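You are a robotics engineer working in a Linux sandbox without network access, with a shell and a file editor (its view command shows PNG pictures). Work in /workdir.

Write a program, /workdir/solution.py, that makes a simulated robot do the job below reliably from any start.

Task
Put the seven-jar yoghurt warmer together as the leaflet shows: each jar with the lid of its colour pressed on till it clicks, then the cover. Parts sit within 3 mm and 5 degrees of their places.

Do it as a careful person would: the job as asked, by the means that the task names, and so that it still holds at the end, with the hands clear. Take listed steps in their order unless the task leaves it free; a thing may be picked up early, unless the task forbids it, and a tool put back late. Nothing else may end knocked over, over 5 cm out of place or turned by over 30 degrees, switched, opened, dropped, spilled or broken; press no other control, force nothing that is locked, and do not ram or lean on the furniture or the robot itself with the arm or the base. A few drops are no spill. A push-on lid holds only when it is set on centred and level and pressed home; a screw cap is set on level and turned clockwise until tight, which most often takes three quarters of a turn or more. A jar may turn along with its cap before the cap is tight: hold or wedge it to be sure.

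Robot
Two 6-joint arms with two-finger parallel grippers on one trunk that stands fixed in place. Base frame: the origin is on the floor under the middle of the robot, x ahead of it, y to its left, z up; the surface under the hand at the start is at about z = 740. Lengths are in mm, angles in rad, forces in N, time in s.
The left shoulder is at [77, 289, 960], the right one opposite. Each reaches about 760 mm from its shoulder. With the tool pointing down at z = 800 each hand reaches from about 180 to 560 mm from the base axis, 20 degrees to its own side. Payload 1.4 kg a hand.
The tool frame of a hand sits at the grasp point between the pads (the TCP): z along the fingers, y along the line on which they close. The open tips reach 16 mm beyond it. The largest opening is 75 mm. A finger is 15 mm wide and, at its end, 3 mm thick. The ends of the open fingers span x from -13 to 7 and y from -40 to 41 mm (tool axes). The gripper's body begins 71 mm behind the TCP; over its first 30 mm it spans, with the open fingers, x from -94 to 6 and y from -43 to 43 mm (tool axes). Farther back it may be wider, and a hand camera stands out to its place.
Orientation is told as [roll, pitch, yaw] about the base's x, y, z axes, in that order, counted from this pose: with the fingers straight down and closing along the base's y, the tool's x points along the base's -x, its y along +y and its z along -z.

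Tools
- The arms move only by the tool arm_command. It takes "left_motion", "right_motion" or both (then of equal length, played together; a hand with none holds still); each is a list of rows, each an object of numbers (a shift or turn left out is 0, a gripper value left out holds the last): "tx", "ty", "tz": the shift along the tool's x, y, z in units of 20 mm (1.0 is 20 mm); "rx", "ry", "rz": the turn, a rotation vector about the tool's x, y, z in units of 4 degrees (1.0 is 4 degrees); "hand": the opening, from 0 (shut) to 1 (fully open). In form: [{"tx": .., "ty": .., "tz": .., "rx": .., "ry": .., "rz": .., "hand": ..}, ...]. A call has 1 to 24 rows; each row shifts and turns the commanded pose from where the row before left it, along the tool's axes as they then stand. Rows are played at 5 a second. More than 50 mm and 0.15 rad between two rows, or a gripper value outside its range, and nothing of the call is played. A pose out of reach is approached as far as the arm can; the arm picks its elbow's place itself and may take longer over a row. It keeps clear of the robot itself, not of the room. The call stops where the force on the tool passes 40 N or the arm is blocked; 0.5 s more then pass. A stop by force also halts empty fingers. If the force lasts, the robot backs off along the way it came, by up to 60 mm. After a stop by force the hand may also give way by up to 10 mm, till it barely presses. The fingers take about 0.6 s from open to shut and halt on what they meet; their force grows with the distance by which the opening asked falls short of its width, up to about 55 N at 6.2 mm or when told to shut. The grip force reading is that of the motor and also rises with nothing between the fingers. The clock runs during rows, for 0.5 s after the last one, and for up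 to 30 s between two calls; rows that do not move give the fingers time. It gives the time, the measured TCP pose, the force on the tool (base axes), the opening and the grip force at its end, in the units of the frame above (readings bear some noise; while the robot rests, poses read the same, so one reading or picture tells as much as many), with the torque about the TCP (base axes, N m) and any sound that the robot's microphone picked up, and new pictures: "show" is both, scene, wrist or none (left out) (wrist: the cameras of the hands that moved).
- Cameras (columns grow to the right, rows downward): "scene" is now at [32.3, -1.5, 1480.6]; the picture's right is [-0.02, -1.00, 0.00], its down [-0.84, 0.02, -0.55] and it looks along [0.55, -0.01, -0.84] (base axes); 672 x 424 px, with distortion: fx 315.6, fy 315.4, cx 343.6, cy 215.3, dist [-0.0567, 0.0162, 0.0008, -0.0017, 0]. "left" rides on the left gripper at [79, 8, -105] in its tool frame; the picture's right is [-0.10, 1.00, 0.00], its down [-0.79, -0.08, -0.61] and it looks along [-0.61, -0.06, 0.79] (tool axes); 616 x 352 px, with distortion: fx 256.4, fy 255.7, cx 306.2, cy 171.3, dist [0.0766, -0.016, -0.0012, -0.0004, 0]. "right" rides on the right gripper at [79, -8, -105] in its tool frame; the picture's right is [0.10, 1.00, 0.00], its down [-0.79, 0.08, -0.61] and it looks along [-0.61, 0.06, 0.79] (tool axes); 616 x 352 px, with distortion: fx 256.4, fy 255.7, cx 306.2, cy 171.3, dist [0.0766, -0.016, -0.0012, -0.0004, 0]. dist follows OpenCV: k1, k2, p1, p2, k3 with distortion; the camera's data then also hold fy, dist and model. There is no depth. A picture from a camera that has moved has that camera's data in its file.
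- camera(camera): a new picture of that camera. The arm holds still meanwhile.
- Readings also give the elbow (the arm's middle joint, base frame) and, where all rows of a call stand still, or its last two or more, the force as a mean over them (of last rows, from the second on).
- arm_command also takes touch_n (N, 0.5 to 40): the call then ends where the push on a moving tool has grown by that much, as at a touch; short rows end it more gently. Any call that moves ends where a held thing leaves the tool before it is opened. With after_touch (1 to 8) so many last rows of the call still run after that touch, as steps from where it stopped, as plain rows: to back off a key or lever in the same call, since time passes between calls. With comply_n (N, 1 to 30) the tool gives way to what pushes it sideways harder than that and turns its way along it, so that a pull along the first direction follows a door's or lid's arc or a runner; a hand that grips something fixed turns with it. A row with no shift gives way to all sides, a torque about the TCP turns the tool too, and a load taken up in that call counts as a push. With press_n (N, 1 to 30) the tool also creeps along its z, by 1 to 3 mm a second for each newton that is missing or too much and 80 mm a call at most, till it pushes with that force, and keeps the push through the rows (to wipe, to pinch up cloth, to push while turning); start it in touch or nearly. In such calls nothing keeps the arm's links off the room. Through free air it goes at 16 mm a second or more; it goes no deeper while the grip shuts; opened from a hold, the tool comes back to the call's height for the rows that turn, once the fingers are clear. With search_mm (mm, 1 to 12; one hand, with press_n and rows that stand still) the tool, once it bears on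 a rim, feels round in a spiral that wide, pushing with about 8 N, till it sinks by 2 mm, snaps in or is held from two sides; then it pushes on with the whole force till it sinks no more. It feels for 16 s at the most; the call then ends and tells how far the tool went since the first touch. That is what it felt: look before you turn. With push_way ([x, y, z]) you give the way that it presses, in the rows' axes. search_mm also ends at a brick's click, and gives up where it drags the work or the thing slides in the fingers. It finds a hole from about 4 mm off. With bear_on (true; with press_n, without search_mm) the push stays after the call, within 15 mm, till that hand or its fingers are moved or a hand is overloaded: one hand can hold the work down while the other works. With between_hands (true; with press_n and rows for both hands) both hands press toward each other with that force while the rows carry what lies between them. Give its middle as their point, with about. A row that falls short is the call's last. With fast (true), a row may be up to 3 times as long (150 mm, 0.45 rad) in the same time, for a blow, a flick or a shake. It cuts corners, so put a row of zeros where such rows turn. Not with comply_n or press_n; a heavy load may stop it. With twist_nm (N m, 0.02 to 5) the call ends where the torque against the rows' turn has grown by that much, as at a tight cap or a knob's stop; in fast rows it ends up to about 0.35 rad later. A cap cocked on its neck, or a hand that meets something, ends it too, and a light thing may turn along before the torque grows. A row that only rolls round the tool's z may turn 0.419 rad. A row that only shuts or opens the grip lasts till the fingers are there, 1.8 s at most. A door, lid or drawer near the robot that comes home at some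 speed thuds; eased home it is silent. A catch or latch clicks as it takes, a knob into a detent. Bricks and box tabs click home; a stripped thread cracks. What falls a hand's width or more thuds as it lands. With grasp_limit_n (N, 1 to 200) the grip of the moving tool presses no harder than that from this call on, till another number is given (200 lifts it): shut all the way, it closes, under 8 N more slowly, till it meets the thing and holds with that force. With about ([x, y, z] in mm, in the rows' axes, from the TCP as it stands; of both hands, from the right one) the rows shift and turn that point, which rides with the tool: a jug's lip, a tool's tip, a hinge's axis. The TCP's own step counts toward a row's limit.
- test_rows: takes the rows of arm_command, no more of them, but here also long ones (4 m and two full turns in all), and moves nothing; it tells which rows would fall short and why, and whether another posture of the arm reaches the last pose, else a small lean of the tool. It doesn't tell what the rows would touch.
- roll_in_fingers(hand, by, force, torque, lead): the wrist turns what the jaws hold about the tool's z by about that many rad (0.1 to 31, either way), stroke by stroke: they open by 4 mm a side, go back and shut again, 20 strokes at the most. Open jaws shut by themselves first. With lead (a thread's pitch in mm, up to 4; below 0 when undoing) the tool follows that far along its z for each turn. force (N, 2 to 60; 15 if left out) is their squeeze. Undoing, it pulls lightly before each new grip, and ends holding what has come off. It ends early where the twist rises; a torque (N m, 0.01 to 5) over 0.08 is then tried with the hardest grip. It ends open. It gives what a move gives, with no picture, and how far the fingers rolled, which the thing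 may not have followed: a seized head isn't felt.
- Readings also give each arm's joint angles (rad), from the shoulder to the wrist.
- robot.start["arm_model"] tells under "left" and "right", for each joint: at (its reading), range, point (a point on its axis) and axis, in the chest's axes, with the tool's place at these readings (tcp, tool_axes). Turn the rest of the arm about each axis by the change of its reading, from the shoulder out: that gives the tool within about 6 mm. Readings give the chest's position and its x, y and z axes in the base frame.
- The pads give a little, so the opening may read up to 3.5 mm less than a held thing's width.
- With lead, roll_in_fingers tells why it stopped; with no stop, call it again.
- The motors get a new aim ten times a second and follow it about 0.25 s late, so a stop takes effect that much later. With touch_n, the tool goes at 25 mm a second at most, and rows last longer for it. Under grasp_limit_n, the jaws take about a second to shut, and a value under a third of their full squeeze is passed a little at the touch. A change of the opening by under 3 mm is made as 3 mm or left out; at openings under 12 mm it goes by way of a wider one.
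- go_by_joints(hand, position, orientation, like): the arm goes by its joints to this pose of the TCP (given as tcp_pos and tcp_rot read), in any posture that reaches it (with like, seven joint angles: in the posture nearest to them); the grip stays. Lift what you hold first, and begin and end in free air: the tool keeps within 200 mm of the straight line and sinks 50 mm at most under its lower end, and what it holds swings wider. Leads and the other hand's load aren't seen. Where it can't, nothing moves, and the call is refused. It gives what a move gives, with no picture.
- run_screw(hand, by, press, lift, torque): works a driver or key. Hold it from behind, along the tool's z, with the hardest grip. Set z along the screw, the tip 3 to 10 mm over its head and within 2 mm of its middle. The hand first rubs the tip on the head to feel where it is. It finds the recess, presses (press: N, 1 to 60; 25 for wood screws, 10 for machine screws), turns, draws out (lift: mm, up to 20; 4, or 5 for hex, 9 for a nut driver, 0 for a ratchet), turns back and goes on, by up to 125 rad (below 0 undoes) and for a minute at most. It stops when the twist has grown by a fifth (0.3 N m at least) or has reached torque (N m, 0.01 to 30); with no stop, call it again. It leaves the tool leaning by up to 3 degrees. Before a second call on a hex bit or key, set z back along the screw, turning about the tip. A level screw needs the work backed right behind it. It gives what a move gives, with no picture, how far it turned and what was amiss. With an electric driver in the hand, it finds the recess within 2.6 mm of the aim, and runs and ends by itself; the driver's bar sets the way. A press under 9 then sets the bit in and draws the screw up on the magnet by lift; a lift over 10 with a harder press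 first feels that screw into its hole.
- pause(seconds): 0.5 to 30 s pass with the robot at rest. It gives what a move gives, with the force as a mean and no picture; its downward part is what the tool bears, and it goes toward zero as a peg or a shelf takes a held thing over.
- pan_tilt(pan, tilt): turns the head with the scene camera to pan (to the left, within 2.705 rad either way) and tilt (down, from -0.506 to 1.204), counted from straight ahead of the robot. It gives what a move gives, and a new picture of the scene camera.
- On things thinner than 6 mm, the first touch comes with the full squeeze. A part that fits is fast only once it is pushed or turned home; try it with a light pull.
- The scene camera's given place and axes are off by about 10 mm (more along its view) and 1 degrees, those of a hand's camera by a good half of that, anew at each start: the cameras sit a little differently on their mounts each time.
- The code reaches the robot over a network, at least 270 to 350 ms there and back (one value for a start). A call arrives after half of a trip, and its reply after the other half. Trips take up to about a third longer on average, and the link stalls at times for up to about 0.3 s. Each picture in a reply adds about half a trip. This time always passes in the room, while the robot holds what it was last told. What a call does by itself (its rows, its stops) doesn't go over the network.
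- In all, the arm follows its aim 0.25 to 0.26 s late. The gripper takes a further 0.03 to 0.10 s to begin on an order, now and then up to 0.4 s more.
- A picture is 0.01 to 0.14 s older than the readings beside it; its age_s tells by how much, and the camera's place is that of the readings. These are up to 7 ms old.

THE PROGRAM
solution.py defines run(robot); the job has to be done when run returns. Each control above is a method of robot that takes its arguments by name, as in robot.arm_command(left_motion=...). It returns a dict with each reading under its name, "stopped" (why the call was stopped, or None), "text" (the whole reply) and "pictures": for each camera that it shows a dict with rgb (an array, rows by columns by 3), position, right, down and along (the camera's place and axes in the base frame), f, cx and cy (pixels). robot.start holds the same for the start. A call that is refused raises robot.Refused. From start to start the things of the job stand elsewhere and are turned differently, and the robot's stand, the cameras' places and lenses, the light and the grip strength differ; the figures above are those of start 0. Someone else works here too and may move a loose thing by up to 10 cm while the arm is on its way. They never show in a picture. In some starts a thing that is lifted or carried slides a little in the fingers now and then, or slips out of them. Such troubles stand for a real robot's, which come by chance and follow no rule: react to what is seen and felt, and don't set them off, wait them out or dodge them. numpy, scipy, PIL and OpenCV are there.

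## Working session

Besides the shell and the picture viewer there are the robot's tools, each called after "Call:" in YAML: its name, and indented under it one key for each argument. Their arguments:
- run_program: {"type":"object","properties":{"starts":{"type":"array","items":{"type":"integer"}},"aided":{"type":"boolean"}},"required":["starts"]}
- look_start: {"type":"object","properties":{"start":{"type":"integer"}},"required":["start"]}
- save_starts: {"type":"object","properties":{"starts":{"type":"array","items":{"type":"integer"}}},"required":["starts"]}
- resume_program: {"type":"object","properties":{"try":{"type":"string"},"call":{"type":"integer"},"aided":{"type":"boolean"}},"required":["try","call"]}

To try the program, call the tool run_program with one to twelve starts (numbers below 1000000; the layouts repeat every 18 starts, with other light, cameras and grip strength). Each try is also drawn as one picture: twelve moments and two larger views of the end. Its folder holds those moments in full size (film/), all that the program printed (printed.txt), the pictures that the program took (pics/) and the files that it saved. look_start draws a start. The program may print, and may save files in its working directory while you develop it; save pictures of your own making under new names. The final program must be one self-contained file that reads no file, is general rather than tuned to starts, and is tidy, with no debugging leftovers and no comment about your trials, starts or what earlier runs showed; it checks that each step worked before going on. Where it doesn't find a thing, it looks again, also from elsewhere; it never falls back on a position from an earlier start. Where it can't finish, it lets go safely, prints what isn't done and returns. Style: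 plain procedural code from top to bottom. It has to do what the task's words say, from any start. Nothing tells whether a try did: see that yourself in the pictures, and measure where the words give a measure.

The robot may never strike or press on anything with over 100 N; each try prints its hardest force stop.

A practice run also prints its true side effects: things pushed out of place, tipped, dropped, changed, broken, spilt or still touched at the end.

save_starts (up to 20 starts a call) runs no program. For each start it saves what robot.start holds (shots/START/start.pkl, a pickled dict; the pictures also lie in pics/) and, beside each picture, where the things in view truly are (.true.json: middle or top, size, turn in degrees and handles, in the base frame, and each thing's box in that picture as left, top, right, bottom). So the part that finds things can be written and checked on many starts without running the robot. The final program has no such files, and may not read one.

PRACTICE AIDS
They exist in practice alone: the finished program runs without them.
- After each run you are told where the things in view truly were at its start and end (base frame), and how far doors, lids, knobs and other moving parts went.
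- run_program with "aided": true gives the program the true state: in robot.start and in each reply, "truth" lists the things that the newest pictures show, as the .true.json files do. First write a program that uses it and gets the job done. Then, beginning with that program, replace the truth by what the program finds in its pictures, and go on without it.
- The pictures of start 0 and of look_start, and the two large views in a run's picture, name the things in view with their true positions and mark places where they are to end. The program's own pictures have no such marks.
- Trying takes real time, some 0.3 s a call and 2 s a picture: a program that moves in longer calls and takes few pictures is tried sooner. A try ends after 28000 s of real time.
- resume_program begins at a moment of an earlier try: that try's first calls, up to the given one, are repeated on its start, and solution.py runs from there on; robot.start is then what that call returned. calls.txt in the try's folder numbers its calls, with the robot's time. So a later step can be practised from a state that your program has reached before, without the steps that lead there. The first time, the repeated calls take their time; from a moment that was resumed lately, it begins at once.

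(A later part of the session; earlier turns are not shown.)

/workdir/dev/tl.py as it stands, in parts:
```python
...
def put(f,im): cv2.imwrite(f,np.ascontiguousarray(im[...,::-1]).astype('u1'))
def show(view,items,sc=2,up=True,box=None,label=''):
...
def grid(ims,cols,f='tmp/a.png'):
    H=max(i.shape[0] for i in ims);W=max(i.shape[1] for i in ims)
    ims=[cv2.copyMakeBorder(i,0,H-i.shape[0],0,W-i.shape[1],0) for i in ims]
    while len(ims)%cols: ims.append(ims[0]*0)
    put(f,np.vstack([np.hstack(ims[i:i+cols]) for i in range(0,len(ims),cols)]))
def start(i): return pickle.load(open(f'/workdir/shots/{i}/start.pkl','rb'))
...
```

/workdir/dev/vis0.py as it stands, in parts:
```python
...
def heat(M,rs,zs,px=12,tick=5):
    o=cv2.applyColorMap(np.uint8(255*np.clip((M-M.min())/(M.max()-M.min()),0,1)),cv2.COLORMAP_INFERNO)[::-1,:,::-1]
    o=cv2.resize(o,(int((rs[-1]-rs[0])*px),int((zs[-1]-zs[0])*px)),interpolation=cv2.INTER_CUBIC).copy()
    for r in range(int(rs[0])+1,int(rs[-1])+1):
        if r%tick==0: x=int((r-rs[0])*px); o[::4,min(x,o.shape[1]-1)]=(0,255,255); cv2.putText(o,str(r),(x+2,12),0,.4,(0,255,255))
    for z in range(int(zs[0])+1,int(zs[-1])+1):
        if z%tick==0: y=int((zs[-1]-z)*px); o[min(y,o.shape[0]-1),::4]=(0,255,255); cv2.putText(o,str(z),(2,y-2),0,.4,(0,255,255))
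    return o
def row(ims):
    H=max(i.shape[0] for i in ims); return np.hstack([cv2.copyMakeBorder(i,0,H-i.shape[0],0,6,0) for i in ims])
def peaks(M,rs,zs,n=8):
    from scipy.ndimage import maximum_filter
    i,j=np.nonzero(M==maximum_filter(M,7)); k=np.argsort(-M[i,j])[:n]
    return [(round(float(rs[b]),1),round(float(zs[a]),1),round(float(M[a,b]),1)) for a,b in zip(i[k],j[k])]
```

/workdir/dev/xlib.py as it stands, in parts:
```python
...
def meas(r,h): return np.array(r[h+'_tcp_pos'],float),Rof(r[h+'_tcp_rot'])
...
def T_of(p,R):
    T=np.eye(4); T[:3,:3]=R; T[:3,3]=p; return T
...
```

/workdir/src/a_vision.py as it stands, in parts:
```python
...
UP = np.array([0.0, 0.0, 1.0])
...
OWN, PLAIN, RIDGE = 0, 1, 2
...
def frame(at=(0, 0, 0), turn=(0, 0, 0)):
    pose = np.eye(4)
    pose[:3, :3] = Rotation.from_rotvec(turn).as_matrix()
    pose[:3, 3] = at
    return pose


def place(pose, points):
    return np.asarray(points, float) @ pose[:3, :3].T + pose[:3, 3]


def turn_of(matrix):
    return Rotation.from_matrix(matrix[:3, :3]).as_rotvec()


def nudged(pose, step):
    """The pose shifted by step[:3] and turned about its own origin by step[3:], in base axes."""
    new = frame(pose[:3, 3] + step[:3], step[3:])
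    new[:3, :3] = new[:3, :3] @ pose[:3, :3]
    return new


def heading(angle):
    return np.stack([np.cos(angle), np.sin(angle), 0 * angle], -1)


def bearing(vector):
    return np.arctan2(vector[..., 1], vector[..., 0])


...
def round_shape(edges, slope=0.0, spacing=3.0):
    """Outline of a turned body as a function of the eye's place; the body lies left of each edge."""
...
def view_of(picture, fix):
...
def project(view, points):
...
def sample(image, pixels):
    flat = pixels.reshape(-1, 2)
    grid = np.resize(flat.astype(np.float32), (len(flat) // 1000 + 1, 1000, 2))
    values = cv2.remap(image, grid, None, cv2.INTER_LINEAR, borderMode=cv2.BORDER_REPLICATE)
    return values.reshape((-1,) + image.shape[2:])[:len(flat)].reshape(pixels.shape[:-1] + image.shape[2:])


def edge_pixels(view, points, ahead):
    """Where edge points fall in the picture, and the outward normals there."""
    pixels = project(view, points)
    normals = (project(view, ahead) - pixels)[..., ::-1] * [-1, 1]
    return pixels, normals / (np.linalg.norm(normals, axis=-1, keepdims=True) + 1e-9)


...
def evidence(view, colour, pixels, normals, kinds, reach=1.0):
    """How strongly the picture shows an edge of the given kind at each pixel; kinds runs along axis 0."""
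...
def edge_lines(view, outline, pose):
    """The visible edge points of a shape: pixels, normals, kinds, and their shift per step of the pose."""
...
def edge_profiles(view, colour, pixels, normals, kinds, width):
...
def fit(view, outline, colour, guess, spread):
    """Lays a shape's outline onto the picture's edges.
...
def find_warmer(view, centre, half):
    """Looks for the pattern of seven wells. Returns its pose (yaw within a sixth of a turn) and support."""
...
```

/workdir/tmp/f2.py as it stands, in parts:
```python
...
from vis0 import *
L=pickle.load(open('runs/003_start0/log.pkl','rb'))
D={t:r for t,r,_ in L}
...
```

View /workdir/tmp/a.png

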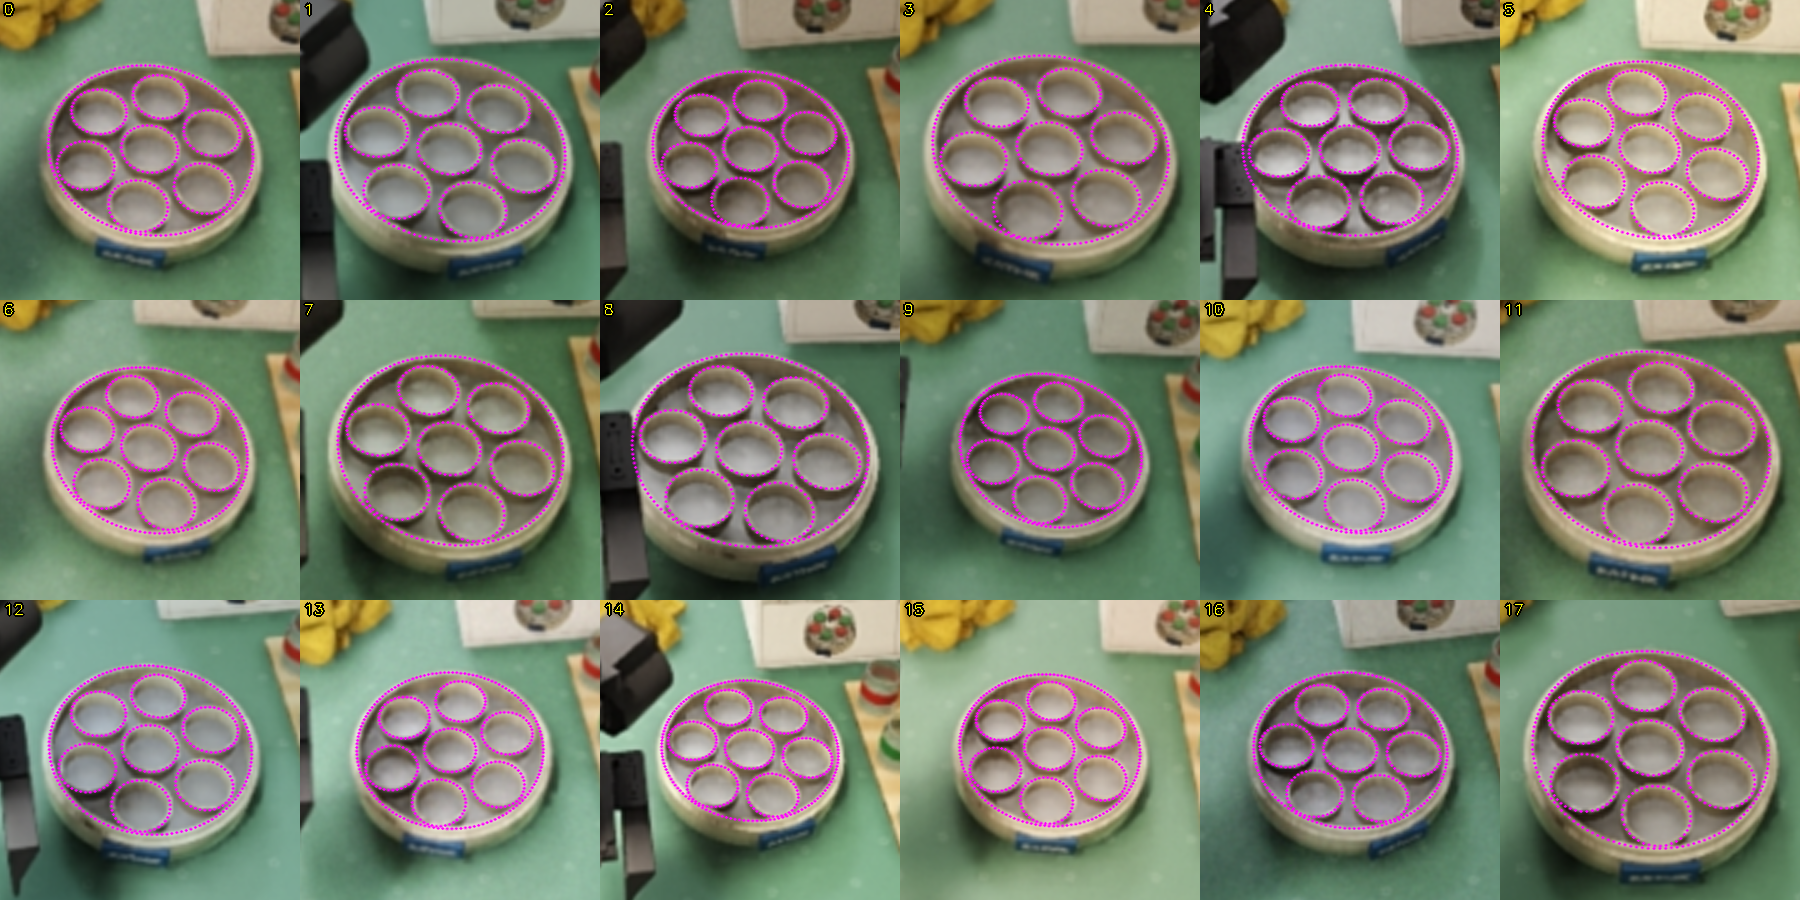

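```bash
cd /workdir && cat > tmp/g3.py <<'E'
import sys; sys.path.insert(0,'dev')
from tl import *
from xlib import meas,T_of
# fingers: silhouettes in the tool frame, as seen in the start pictures
ims=[]
for i,h in [(0,'right'),(1,'left')]:
    s=start(i); v=view_of(s['pictures'][h],np.eye(4)); T=T_of(*meas(s,h))
    g=np.clip(s['pictures'][h]['rgb'].astype('f4')/255,0,1)**.55*255
    ims.append(cv2.resize(g[::-1,::-1][:230,60:570],None,fx=3.5,fy=3.5,interpolation=cv2.INTER_CUBIC).clip(0,255))
    print(np.linalg.inv(T)@v.pose)
grid(ims,1)
E
rm -f tmp/a.png; python3 tmp/g3.py
```

```text
[[   0.1    -0.79   -0.61   79.56]
 [   1.      0.08    0.06   -7.85]
 [  -0.     -0.61    0.79 -104.51]
 [   0.      0.      0.      1.  ]]
[[  -0.1    -0.79   -0.61   79.72]
 [   1.     -0.08   -0.06    7.02]
 [  -0.     -0.61    0.79 -105.23]
 [   0.      0.      0.      1.  ]]
```

View /workdir/tmp/a.png

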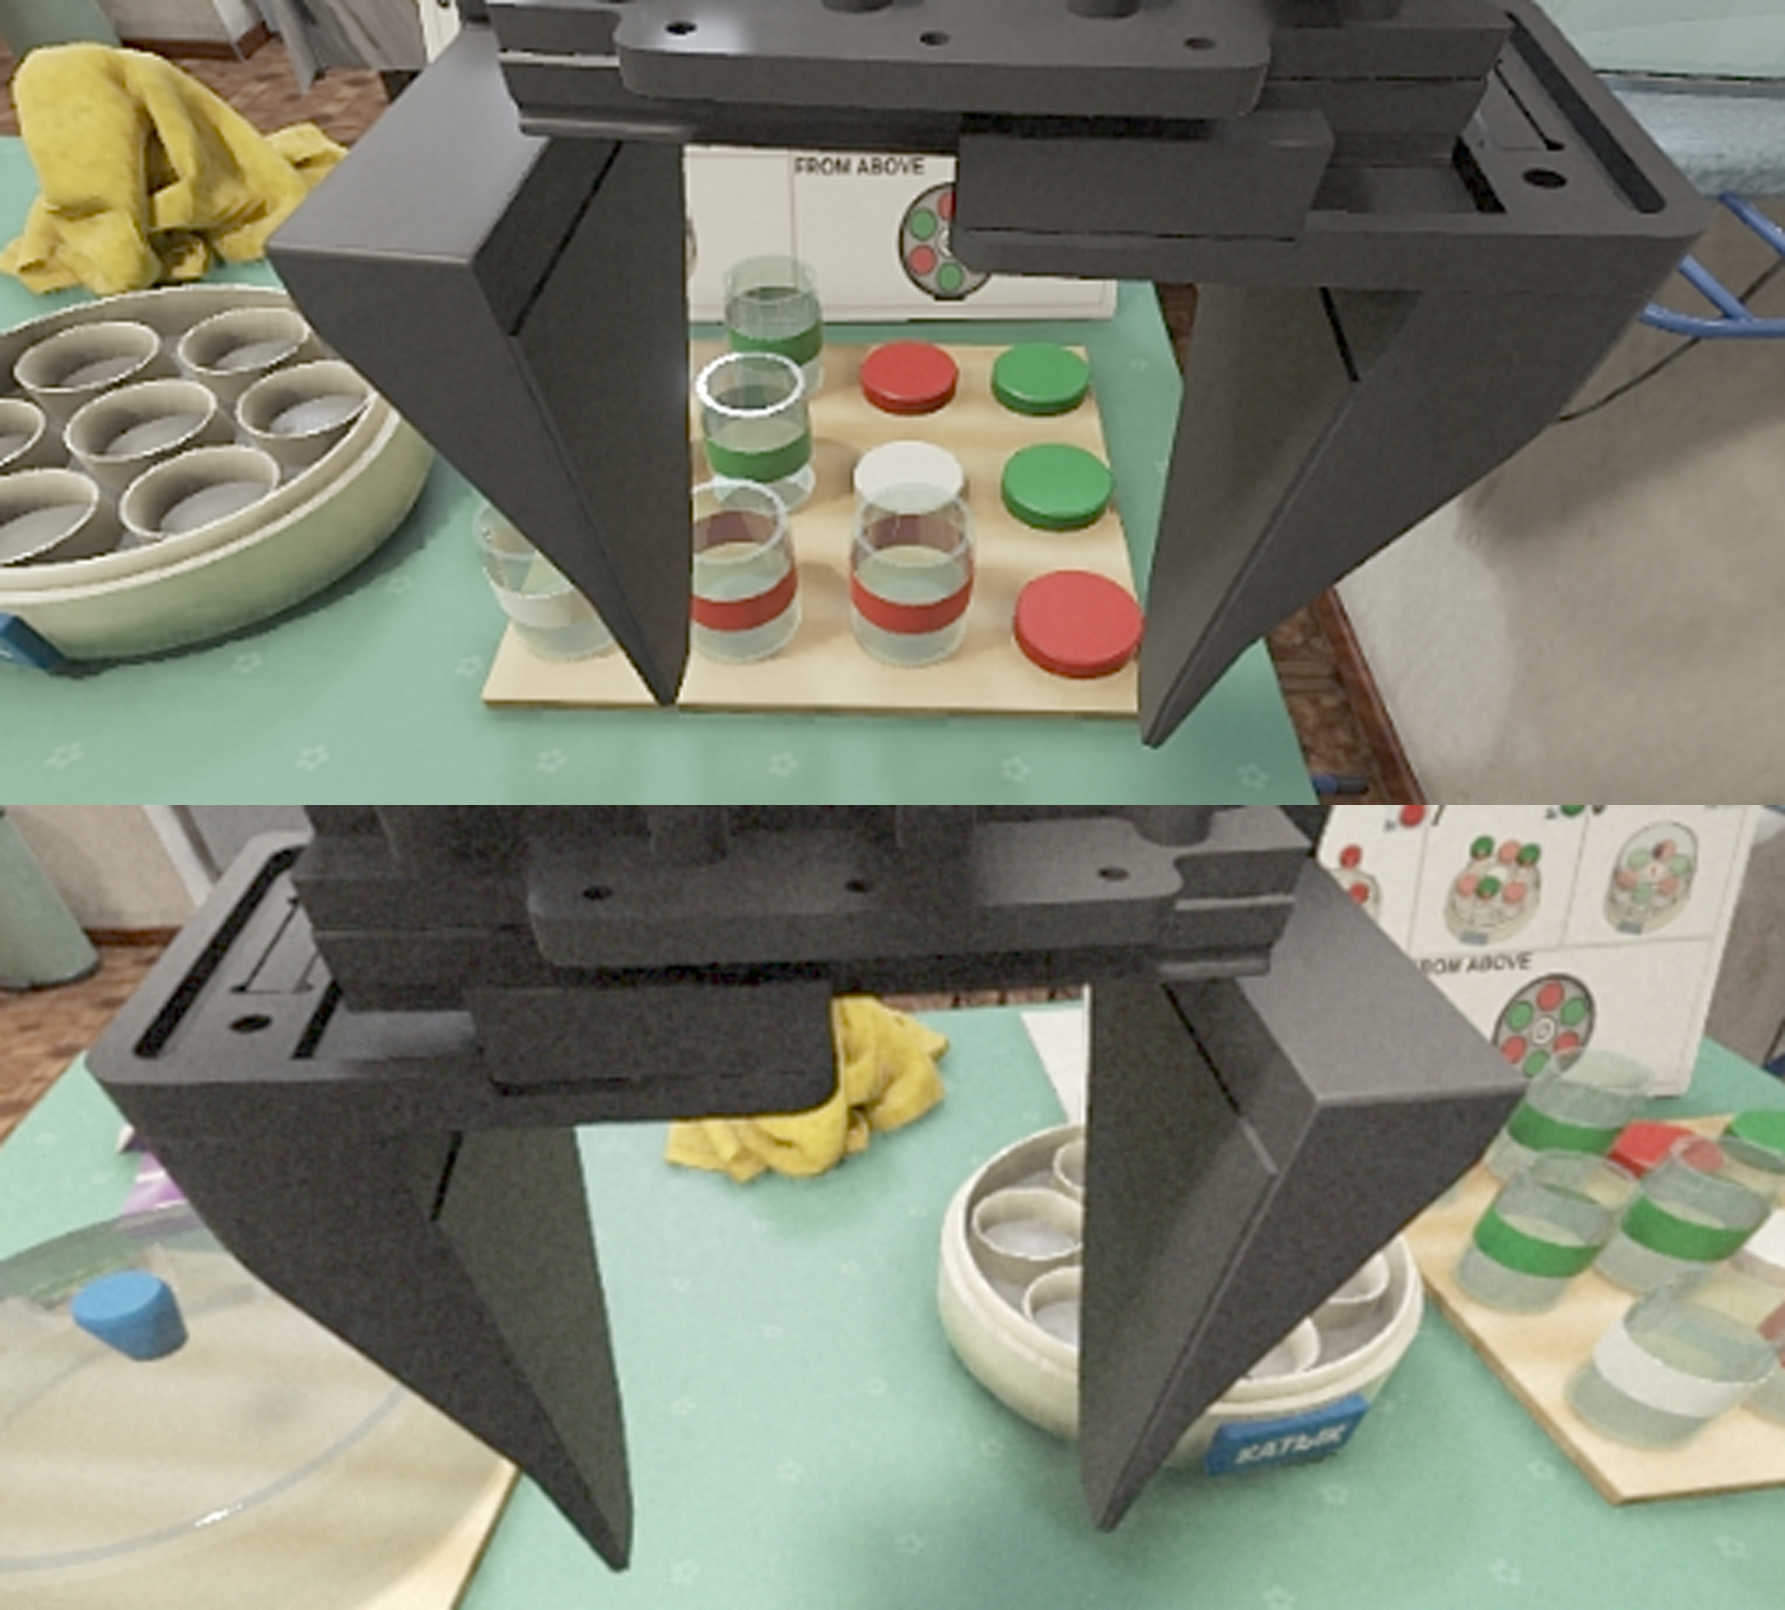

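```bash
cd /workdir && cat > tmp/g4.py <<'E'
import sys; sys.path.insert(0,'dev')
from tl import *
from xlib import meas,T_of
V=np.array([[6.3,59,-45],[6.3,44.6,-11],[6.3,40,16],[6.3,38.1,16],[-4.5,38.1,16],[-36,39,-19]])
def fingers(V):
    cnt=[24,16,2,4,22]
    t=np.concatenate([k+(np.arange(n)+.5)/n for k,n in enumerate(cnt)])
    at=lambda t:np.stack([np.interp(t,np.arange(len(V)),V[:,k]) for k in range(3)],-1)
    P=np.vstack([at(t),at(t)*[1,-1,1]]); A=np.vstack([at(t+.002),at(t-.002)*[1,-1,1]])
    return lambda eye:(P,A,np.zeros(len(P),int))
D=[]
for i in range(18):
  for h in('right','left'):
    s=start(i); v=view_of(s['pictures'][h],np.eye(4)); T=T_of(*meas(s,h)); 
    v.pose=np.linalg.inv(T)@v.pose
    P,sup=fit(v,fingers(V),'dark',np.eye(4),[4,4,4,.7,.7,.7]); D.append([v,P,sup])
print([round(d[2],2) for d in D])
for it in range(5):
    obs=[]
    for d in D:
        v,P,_=d; pts,ah,k=fingers(V)(0); u,n=edge_pixels(v,place(P,pts),place(P,ah))
        off,pr=edge_profiles(v,'dark',u,n,k,[5,3,2,2,2][it]); pk=pr[:,1:-1].argmax(1)+1; a,b,c=(pr[np.arange(len(pk)),pk+j] for j in(-1,0,1))
        m=off[pk]+.25*np.clip((c-a)/np.maximum(2*b-a-c,1e-6),-1,1); obs.append((u+m[:,None]*n,n,(b>.3)*1.))
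    def mk(x):
        W=V.copy(); W[0,:2]=x[:2]; W[1]=x[2:5]; W[2,:2]=x[5:7]; W[3,0]=x[5]; W[4,0]=x[7]; W[5,:2]=x[8:10]; return W
    x0=np.r_[V[0,:2],V[1],V[2,:2],V[4,0],V[5,:2]]
    p0=np.concatenate([np.r_[d[1][:3,3],turn_of(d[1])] for d in D])
    def res(x):
        pts=fingers(mk(x))(0)[0]; o=[]
        for d,(q,n,w),p in zip(D,obs,x[10:].reshape(-1,6)):
            P=frame(p[:3],p[3:]); o.append(((project(d[0],place(P,pts))-q)*n).sum(1)*w)
            C=np.linalg.inv(P)@d[0].pose; o.append((C[:3,3]-d[0].pose[:3,3])/4*.5); o.append(np.degrees(p[3:])/.6*.5)
        return np.concatenate(o)
    from scipy.sparse import lil_matrix
    N=len(obs[0][0])+6; sp=lil_matrix((N*36,10+216)); sp[:,:10]=1
    for k in range(36): sp[k*N:(k+1)*N,10+6*k:16+6*k]=1
    s=least_squares(res,np.r_[x0,p0],jac_sparsity=sp,loss='soft_l1',f_scale=.4,x_scale='jac',max_nfev=40); V=mk(s.x)
    for d,p in zip(D,s.x[10:].reshape(-1,6)): d[1]=frame(p[:3],p[3:])
    print(V.tolist().__repr__()[:0],V.ravel(),np.median(abs(s.fun)))
X=np.array([np.r_[(np.linalg.inv(d[1])@d[0].pose)[:3,3]-d[0].pose[:3,3],np.degrees(turn_of(d[1]))] for d in D])
print(X[::2].mean(0),X[1::2].mean(0),X.std(0)); print(X[0])
R=[fit(d[0],fingers(V),'dark',np.eye(4),[4,4,4,.7,.7,.7]) for d in D]
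print(np.array([np.r_[r[1],np.linalg.norm(place(r[0],[3,0,14])-place(d[1],[3,0,14]))] for r,d in zip(R,D)]).T)
grid([show(d[0],[(fingers(V),r[0])],1.5,box=(620,300)) for d,r in list(zip(D,R))[:9]],3)
E
rm -f tmp/a.png; time python3 tmp/g4.py
```

```text
[0.86, 0.87, 0.8, 0.91, 0.82, 0.85, 0.88, 0.91, 0.89, 0.84, 0.85, 0.89, 0.84, 0.94, 0.85, 0.89, 0.82, 0.9, 0.91, 0.86, 0.84, 0.92, 0.87, 0.9, 0.81, 0.88, 0.87, 0.88, 0.84, 0.89, 0.84, 0.91, 0.82, 0.86, 0.81, 0.87]
 [  5.33  59.49 -45.     5.18  45.48 -11.12   4.9   40.7   16.     4.9   38.1   16.    -7.73  38.1   16.   -37.98  39.07 -19.  ] 0.13644002832754687
 [  5.23  59.78 -45.     5.17  45.68 -11.17   5.15  40.84  16.     5.15  38.1   16.    -7.66  38.1   16.   -38.1   39.27 -19.  ] 0.1052040201162919
 [  5.23  59.87 -45.     5.23  45.69 -11.17   5.2   40.85  16.     5.2   38.1   16.    -7.65  38.1   16.   -38.02  39.27 -19.  ] 0.10518735987628337
 [  5.24  59.86 -45.     5.23  45.69 -11.16   5.21  40.85  16.     5.21  38.1   16.    -7.65  38.1   16.   -38.02  39.28 -19.  ] 0.10482988291256079
 [  5.24  59.87 -45.     5.23  45.69 -11.16   5.21  40.85  16.     5.21  38.1   16.    -7.65  38.1   16.   -38.03  39.28 -19.  ] 0.10482227870753952
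[ 1.04  0.28 -3.08  0.07 -0.06 -0.14] [-0.77 -1.94 -0.16  0.06  0.08  0.03] [4.42 3.5  5.69 0.27 0.36 0.3 ]
[ 3.45  5.13 -5.61  0.15 -0.07 -0.04]
[[0.96 0.99 0.91 0.99 0.94 0.94 0.96 0.98 0.98 0.94 0.89 0.96 0.92 1.   0.96 0.94 0.9  0.98 0.92 0.97 0.9  0.98 0.95 0.98 0.91 0.96 0.88 0.94 0.93 0.97 0.96 0.98 0.88 0.91 0.92 0.97]
 [0.19 0.26 0.16 0.06 0.07 0.15 0.04 0.06 0.23 0.04 0.27 0.17 0.24 0.   0.03 0.11 0.03 0.05 0.22 0.06 0.2  0.03 0.06 0.11 0.05 0.05 0.19 0.08 0.01 0.08 0.05 0.12 0.1  0.16 0.13 0.03]]
real	0m29.413s
user	0m43.616s
sys	0m0.200s
```

View /workdir/tmp/a.png

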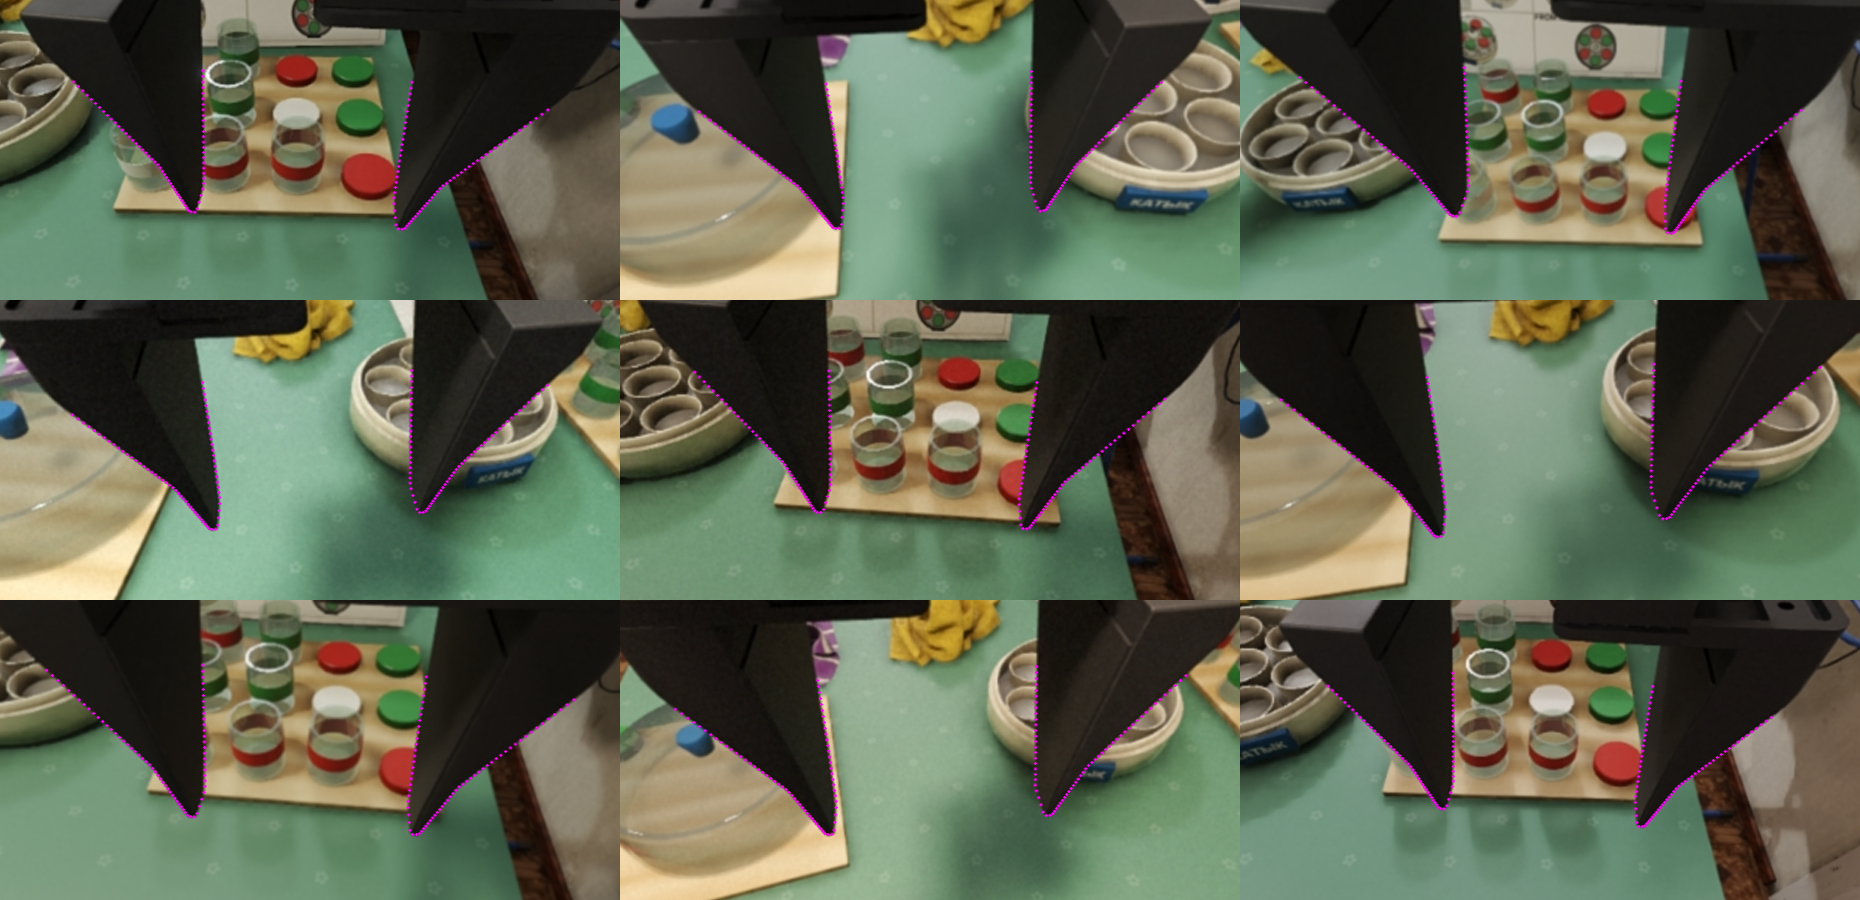

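```bash
cd /workdir && cat > tmp/g5.py <<'E'
import sys; sys.path.insert(0,'dev')
from tl import *
from xlib import meas,T_of
L=pickle.load(open('runs/003_start0/log.pkl','rb')); D={t:r for t,r,_ in L}
S=[]
for t in ['c','d','e','f','g','h','g2']:
    v=view_of(D[t]['pictures']['right'],np.eye(4)); v.free*=cv2.erode((v.rgb.max(-1)>60).astype('u1'),np.ones((3,3))); t0=time.time()
    P,sup=find_warmer(v,np.array([515,-122,740.]),[50,50]); print(t,P[:3,3],np.degrees(turn_of(P)),sup,time.time()-t0); S.append((v.given,np.linalg.inv(v.given)@P))
def res(x):
    W=frame([x[6],x[7],740],x[8]*UP); o=[]
    for G,C in S:
        E=np.linalg.inv(W)@G@frame(x[:3],x[3:6])@C; o+=[E[:3,3]/1.5,np.degrees(turn_of(E))/.4]
    return np.concatenate(o+[x[:3]/8,np.degrees(x[3:6])/4])
s=least_squares(res,[0,0,0,0,0,0,515,-122,np.radians(46)]); print(s.x[:3],np.degrees(s.x[3:6]),s.x[6:8],np.degrees(s.x[8])); print(s.fun[:-6].reshape(-1,6)*np.repeat([1.5,.4],3))
pickle.dump(frame(s.x[:3],s.x[3:6]),open('tmp/fix0.pkl','wb'))
E
python3 tmp/g5.py
cat > tmp/g6.py <<'E'
import sys; sys.path.insert(0,'dev')
from tl import *
from vis0 import heat,row,peaks
fix=pickle.load(open('tmp/fix0.pkl','rb'))
L=pickle.load(open('runs/006_start0/log.pkl','rb'))
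def JAR(rb,z0,z1,ro,ri,h=68): return round_shape([('near',OWN,rb,z0),('brim',OWN,rb,z1),('right',OWN,rb,z0,rb,z1),('left',OWN,rb,z1,rb,z0),('ring',PLAIN,ro,h),('ring',PLAIN,ri,h)])
J=JAR(27.2,21,42,26,22.5)
sel=[]
for i in (13,14,18,19,24,25,29,30,35,36,40,41,46,47,51,52):
    t,r,_=L[i]; v=view_of(r['pictures']['right'],fix)
    tip=np.array(r['right_tcp_pos']); c=min([x for x in r['truth'] if 'banded' in x['name']],key=lambda x:np.linalg.norm(np.array(x['centre'][:2])-tip[:2]-[15,0]))
    g=np.array(c['centre'])-34*UP; col=c['name'].split()[0]
    P,sup=fit(v,J,col,frame(g),[3,3,3,1,1,0]); print(i,t,col,P[:3,3]-g,np.degrees(turn_of(P)),round(sup,2)); sel.append([v,P,col])
grid([show(v,[(J,P)],2,box=(230,320)) for v,P,c in sel],8)
pickle.dump(sel,open('tmp/jars.pkl','wb'))
E
rm -f tmp/a.png; python3 tmp/g6.py
```

```text
c [ 513.17 -126.7   733.93] [-0.89  1.33 49.71] 0.9228070378303528 0.4541285037994385
d [ 518.14 -126.7   735.64] [-0.94  1.14 49.88] 0.9315449595451355 0.4571824073791504
e [ 519.03 -125.92  736.03] [-1.06  0.95 50.11] 0.9779411554336548 0.447737455368042
f [ 522.63 -131.31  736.75] [-2.05  0.78 49.46] 0.9806950092315674 0.4706695079803467
g [ 524.69 -132.07  737.  ] [-2.72  0.75 48.93] 0.97265625 0.4581003189086914
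h [572.86 -81.73 735.25] [-2.56  1.33 48.97] 0.37701889872550964 0.45836496353149414
g2 [ 523.49 -130.73  737.39] [-2.7   0.76 49.12] 0.9878048896789551 0.44075560569763184
[-8.77  2.54 -3.6 ] [-0.93  1.5   1.2 ] [ 530.06 -122.35] 49.91836920908958
[[-10.34   8.56   2.56   1.14  -0.1   -0.21]
 [ -8.31   3.82   1.99   1.02  -0.25  -0.04]
 [ -8.     2.91   2.01   0.84  -0.37   0.18]
 [-10.3   -1.99   2.57  -0.17  -0.09   0.04]
 [-10.78  -3.63   2.77  -0.91   0.23  -0.07]
 [ 58.28  -7.84   1.93  -0.54   0.68  -0.02]
 [-10.55  -1.83   3.21  -0.89   0.23   0.12]]
13 pre red [  2.96 -10.15   4.65] [-0.04 -0.05 -0.  ] 0.52
14 pre red [  5.16 -11.16   2.54] [ 0.42  0.15 -0.  ] 0.4
18 over red [ 8.93 -9.26  3.14] [-1.16  0.47 -0.  ] 0.58
19 above red [14.73 -4.08  2.65] [-0.19  2.78 -0.  ] 0.45
24 pre red [ 0.28 -9.54  5.19] [-0.14  0.   -0.  ] 0.51
25 pre red [ -0.34 -10.43   8.04] [-0.93 -0.41 -0.  ] 0.48
29 over red [7.24 0.42 4.96] [-0.26  1.42 -0.  ] 0.13
30 above red [5.8  2.36 8.07] [-0.11  1.01  0.  ] 0.16
35 pre red [ 6.44 -8.32  5.19] [-0.23 -0.11 -0.  ] 0.54
36 pre red [ 6.89 -9.17  6.86] [-0.4  -0.12 -0.  ] 0.49
40 over red [ 6.75 -0.74  5.23] [-0.27  0.96 -0.  ] 0.24
41 above red [12.85 -7.02  4.59] [-0.03  0.84 -0.  ] 0.46
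46 pre green [ 8.26 -9.44  2.88] [ 0.12 -0.   -0.  ] 0.51
47 pre green [ 6.81 -9.67  5.7 ] [-0.55 -0.61 -0.  ] 0.49
51 over green [14.79 -5.36  4.45] [-0.7   1.61 -0.  ] 0.42
52 above green [ 6.99 -0.67  3.36] [-0.18  0.53  0.  ] 0.2
```

View /workdir/tmp/a.png

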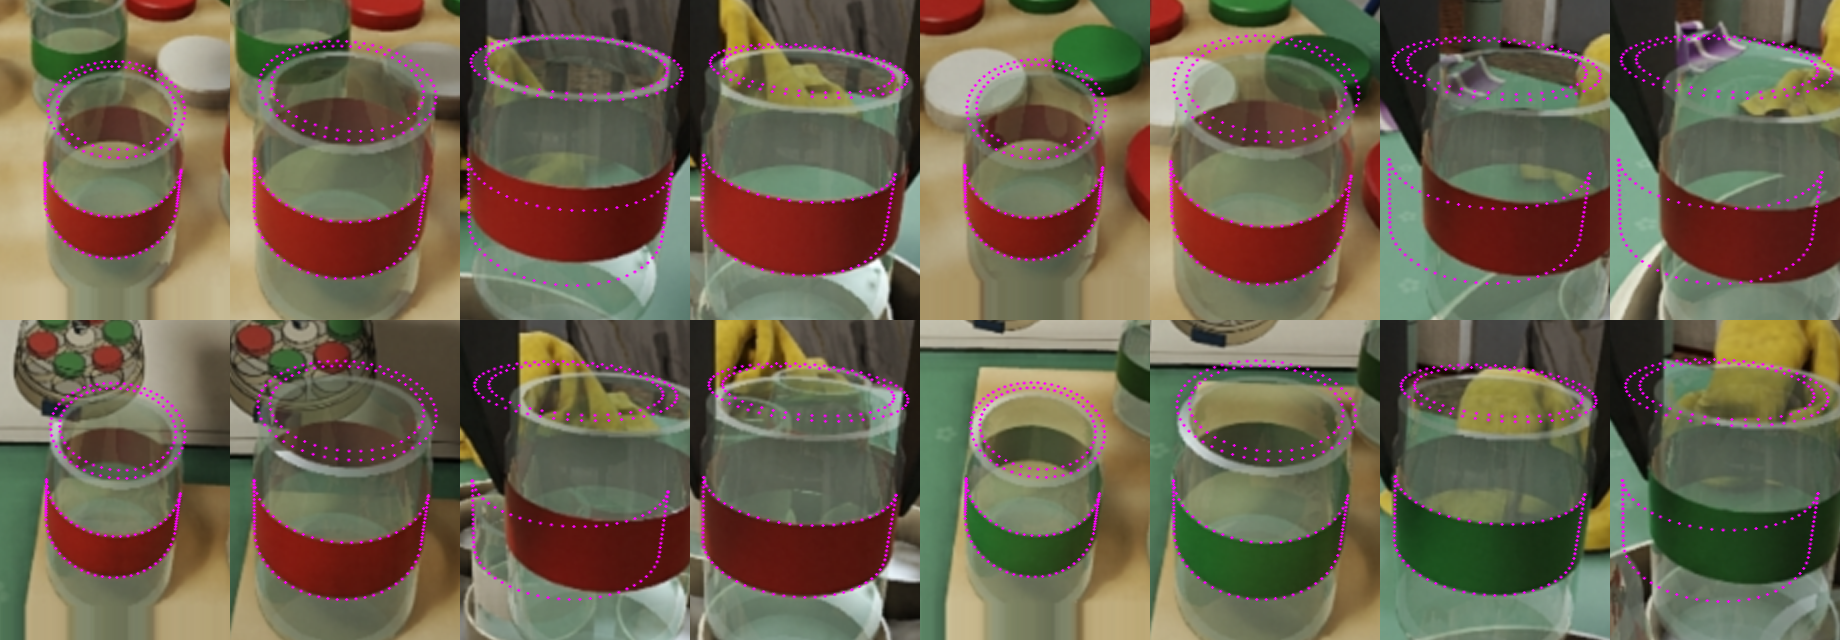

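```bash
cd /workdir && sed -i "s/,'h','g2'/,'g2'/" tmp/g5.py && python3 tmp/g5.py | tail -7
cat >> dev/tl.py <<'E'
def shape_fit(make,x0,sel,spread=(3,3,3,1,1,0),widths=(4,3,2,1.5,1.5),prior=None):
    x=np.array(x0,float); n=len(x)
    for w in widths:
        A=[];B=[];W=[]
        O=make(*x); rowsA=[]
        for k,(v,P,col) in enumerate(sel):
            eye=place(np.linalg.inv(P),v.pose[:3,3]); pts,ah,kinds=O(eye)
            seen=sample(v.free,project(v,place(P,pts)))>.5
            u,nn,kk,sl=edge_lines(v,O,P); off,pr=edge_profiles(v,col,u,nn,kk,w+.5)
            pk=pr[:,1:-1].argmax(1)+1; a,b,c=(pr[np.arange(len(pk)),pk+j] for j in(-1,0,1))
            m=off[pk]+.25*np.clip((c-a)/np.maximum(2*b-a-c,1e-6),-1,1)
            J=np.zeros((len(u),n+6*len(sel))); J[:,n+6*k:n+6*k+6]=sl
            for j in range(n):
                y=x.copy(); y[j]+=1e-4; p2=make(*y)(eye)[0]
                J[:,j]=((project(v,place(P,p2))[seen]-u)*nn).sum(1)/1e-4
            A.append(J);B.append(m);W.append(b*(b>=np.maximum(a,c))*(b>.1))
        A,B,W=np.vstack(A),np.concatenate(B),np.concatenate(W)
        sp=np.r_[np.full(n,10.) if prior is None else prior,np.tile(np.r_[spread[:3],np.radians(spread[3:])]+1e-6,len(sel))]; d=np.zeros(len(sp))
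        for _ in range(10):
            t=W/(.25+(B-A@d)**2); d=np.linalg.solve((A.T*t)@A+np.diag(4/sp**2),A.T@(t*B))
        x+=d[:n]
        for k,s in enumerate(sel): s[1]=nudged(s[1],d[n+6*k:n+6*k+6])
        print(x,np.median(abs(B-A@d)[W>0]).round(3))
    return x
E
cat > tmp/g6.py <<'E'
import sys; sys.path.insert(0,'dev')
from tl import *
from vis0 import heat,row,peaks
fix=pickle.load(open('tmp/fix0.pkl','rb'))
L=pickle.load(open('runs/006_start0/log.pkl','rb'))
def JAR(z0,z1,ro,ri,rb=27.2,h=68): return round_shape([('near',OWN,rb,z0),('brim',OWN,rb,z1),('right',OWN,rb,z0,rb,z1),('left',OWN,rb,z1,rb,z0),('ring',PLAIN,ro,h),('ring',PLAIN,ri,h)])
x=[25,46,25.3,22]
J=JAR(*x)
sel=[];G=[]
for i in (13,14,18,19,24,25,29,30,35,36,40,41,46,47,51,52):
    t,r,_=L[i]; v=view_of(r['pictures']['right'],fix)
    tip=np.array(r['right_tcp_pos']); c=min([x for x in r['truth'] if 'banded' in x['name']],key=lambda x:np.linalg.norm(np.array(x['centre'][:2])-tip[:2]-[15,0]))
    g=np.array(c['centre'])-34*UP; col=c['name'].split()[0]
    P,sup=fit(v,J,col,frame(g),[3,3,3,1,1,0]); sel.append([v,P,col]); G.append(g)
x=shape_fit(JAR,x,sel,(5,5,5,.5,.5,0))
J=JAR(*x)
for s,g in zip(sel,G):
    s[1],sup=fit(s[0],J,s[2],frame(g),[3,3,3,1,1,0]);  print(s[1][:3,3]-g,np.degrees(turn_of(s[1])),round(sup,2))
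x=shape_fit(JAR,x,sel,(5,5,5,.5,.5,0),(2,1.5,1.5))
grid([show(v,[(J,P)],2,box=(230,320)) for v,P,c in sel],8)
pickle.dump(sel,open('tmp/jars.pkl','wb'))
rs=np.arange(18,30.01,.1); zs=np.arange(-4,72,.25); ims=[]
for part in('near','far','side'):
    M=0
    for v,P,c in sel:
        e=place(np.linalg.inv(P),v.pose[:3,3]); az=bearing(e)
        a=az+{'near':np.linspace(-1.3,1.3,40),'far':np.pi+np.linspace(-1.6,1.6,40),'side':np.array([-1,1])*np.arccos(27/np.hypot(*e[:2]))}[part]
        X=heading(a)[:,None,None]*rs[None,None,:,None]+zs[None,:,None,None]*UP
        A=X+(UP*.1 if part=='side' else heading(a+np.pi/2)[:,None,None]*.1)
        u,n=edge_pixels(v,place(P,X),place(P,A)); M=M+evidence(v,c,u,n,np.full(len(a),PLAIN),.6).mean(0)
    ims.append(heat(M,rs*3,zs,12,3)); print(part,peaks(M,rs,zs,8))
put('tmp/b.png',row(ims))
E
rm -f tmp/a.png tmp/b.png; python3 tmp/g6.py
```

```text
[-0.22  0.23 -3.03] [-0.94 -1.5   3.49] [ 522.16 -130.72] 46.23757346543757
[[-2.45 -0.07  0.08  0.3   0.3  -0.19]
 [-0.74  0.38  0.17  0.18  0.16 -0.02]
 [ 0.32  1.27  0.22 -0.01  0.03  0.2 ]
 [ 0.3  -0.91  0.25 -0.17 -0.14 -0.06]
 [ 1.18 -1.23  0.1  -0.15 -0.21 -0.06]
 [ 1.39  0.55  0.56 -0.12 -0.22  0.13]]
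[26.92 47.12 24.86 22.81] 0.469
[27.44 47.66 25.51 22.3 ] 0.247
[27.54 47.76 25.6  22.17] 0.154
[27.55 47.77 25.6  22.15] 0.144
[27.56 47.78 25.6  22.15] 0.142
[ 1.04 -8.97 -0.96] [ 0.04 -0.03 -0.  ] 0.92
[ 1.04 -9.16 -1.58] [-0.13  0.09 -0.  ] 0.86
[ 8.03 -7.75  0.55] [-0.36  0.06 -0.  ] 0.88
[ 8.22 -7.52  0.66] [-0.45  0.01 -0.  ] 0.9
[-0.65 -8.15 -0.77] [0.09 0.01 0.  ] 0.91
[-0.54 -7.93 -1.01] [-0.18  0.09 -0.  ] 0.87
[11.24 -7.21 -0.06] [-0.59 -0.21  0.  ] 0.84
[10.86 -6.43  0.46] [-0.71  0.08  0.  ] 0.79
[ 4.07 -7.47 -1.3 ] [0.13 0.12 0.  ] 0.88
[ 4.9  -7.28 -0.3 ] [-0.04 -0.21  0.  ] 0.85
[ 8.97 -8.81  0.09] [ 0.03 -0.02 -0.  ] 0.91
[ 8.9  -8.17 -1.11] [-0.09 -0.09 -0.  ] 0.85
[ 4.24 -8.87 -0.96] [ 0.19 -0.1  -0.  ] 0.91
[ 4.5  -7.87 -1.7 ] [-0.09 -0.08 -0.  ] 0.84
[ 9.93 -7.63  0.1 ] [-0.32  0.3   0.  ] 0.8
[ 9.5  -6.58  0.22] [-0.4   0.25  0.  ] 0.83
[27.55 47.76 25.61 22.17] 0.147
[27.55 47.77 25.61 22.16] 0.141
[27.56 47.77 25.61 22.15] 0.143
near [(27.2, 27.5, 7.1), (27.2, 47.8, 6.4), (25.6, 68.0, 5.8), (22.2, 68.0, 5.7), (20.3, 65.8, 4.9), (20.7, 66.0, 4.9), (26.9, 2.2, 4.2), (24.0, 5.5, 3.6)]
far [(25.6, 68.0, 5.8), (22.2, 68.0, 5.6), (27.4, 47.8, 4.7), (27.8, 27.2, 4.2), (27.3, 56.0, 2.8), (24.1, 57.0, 2.6), (21.7, 59.0, 2.6), (27.9, 53.0, 2.6)]
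side [(26.4, 22.5, 6.8), (27.3, 31.0, 6.5), (27.3, 27.5, 6.5), (27.3, 28.8, 6.5), (27.3, 36.8, 6.4), (27.3, 33.0, 6.4), (27.3, 39.0, 6.3), (27.1, 7.5, 6.1)]
```

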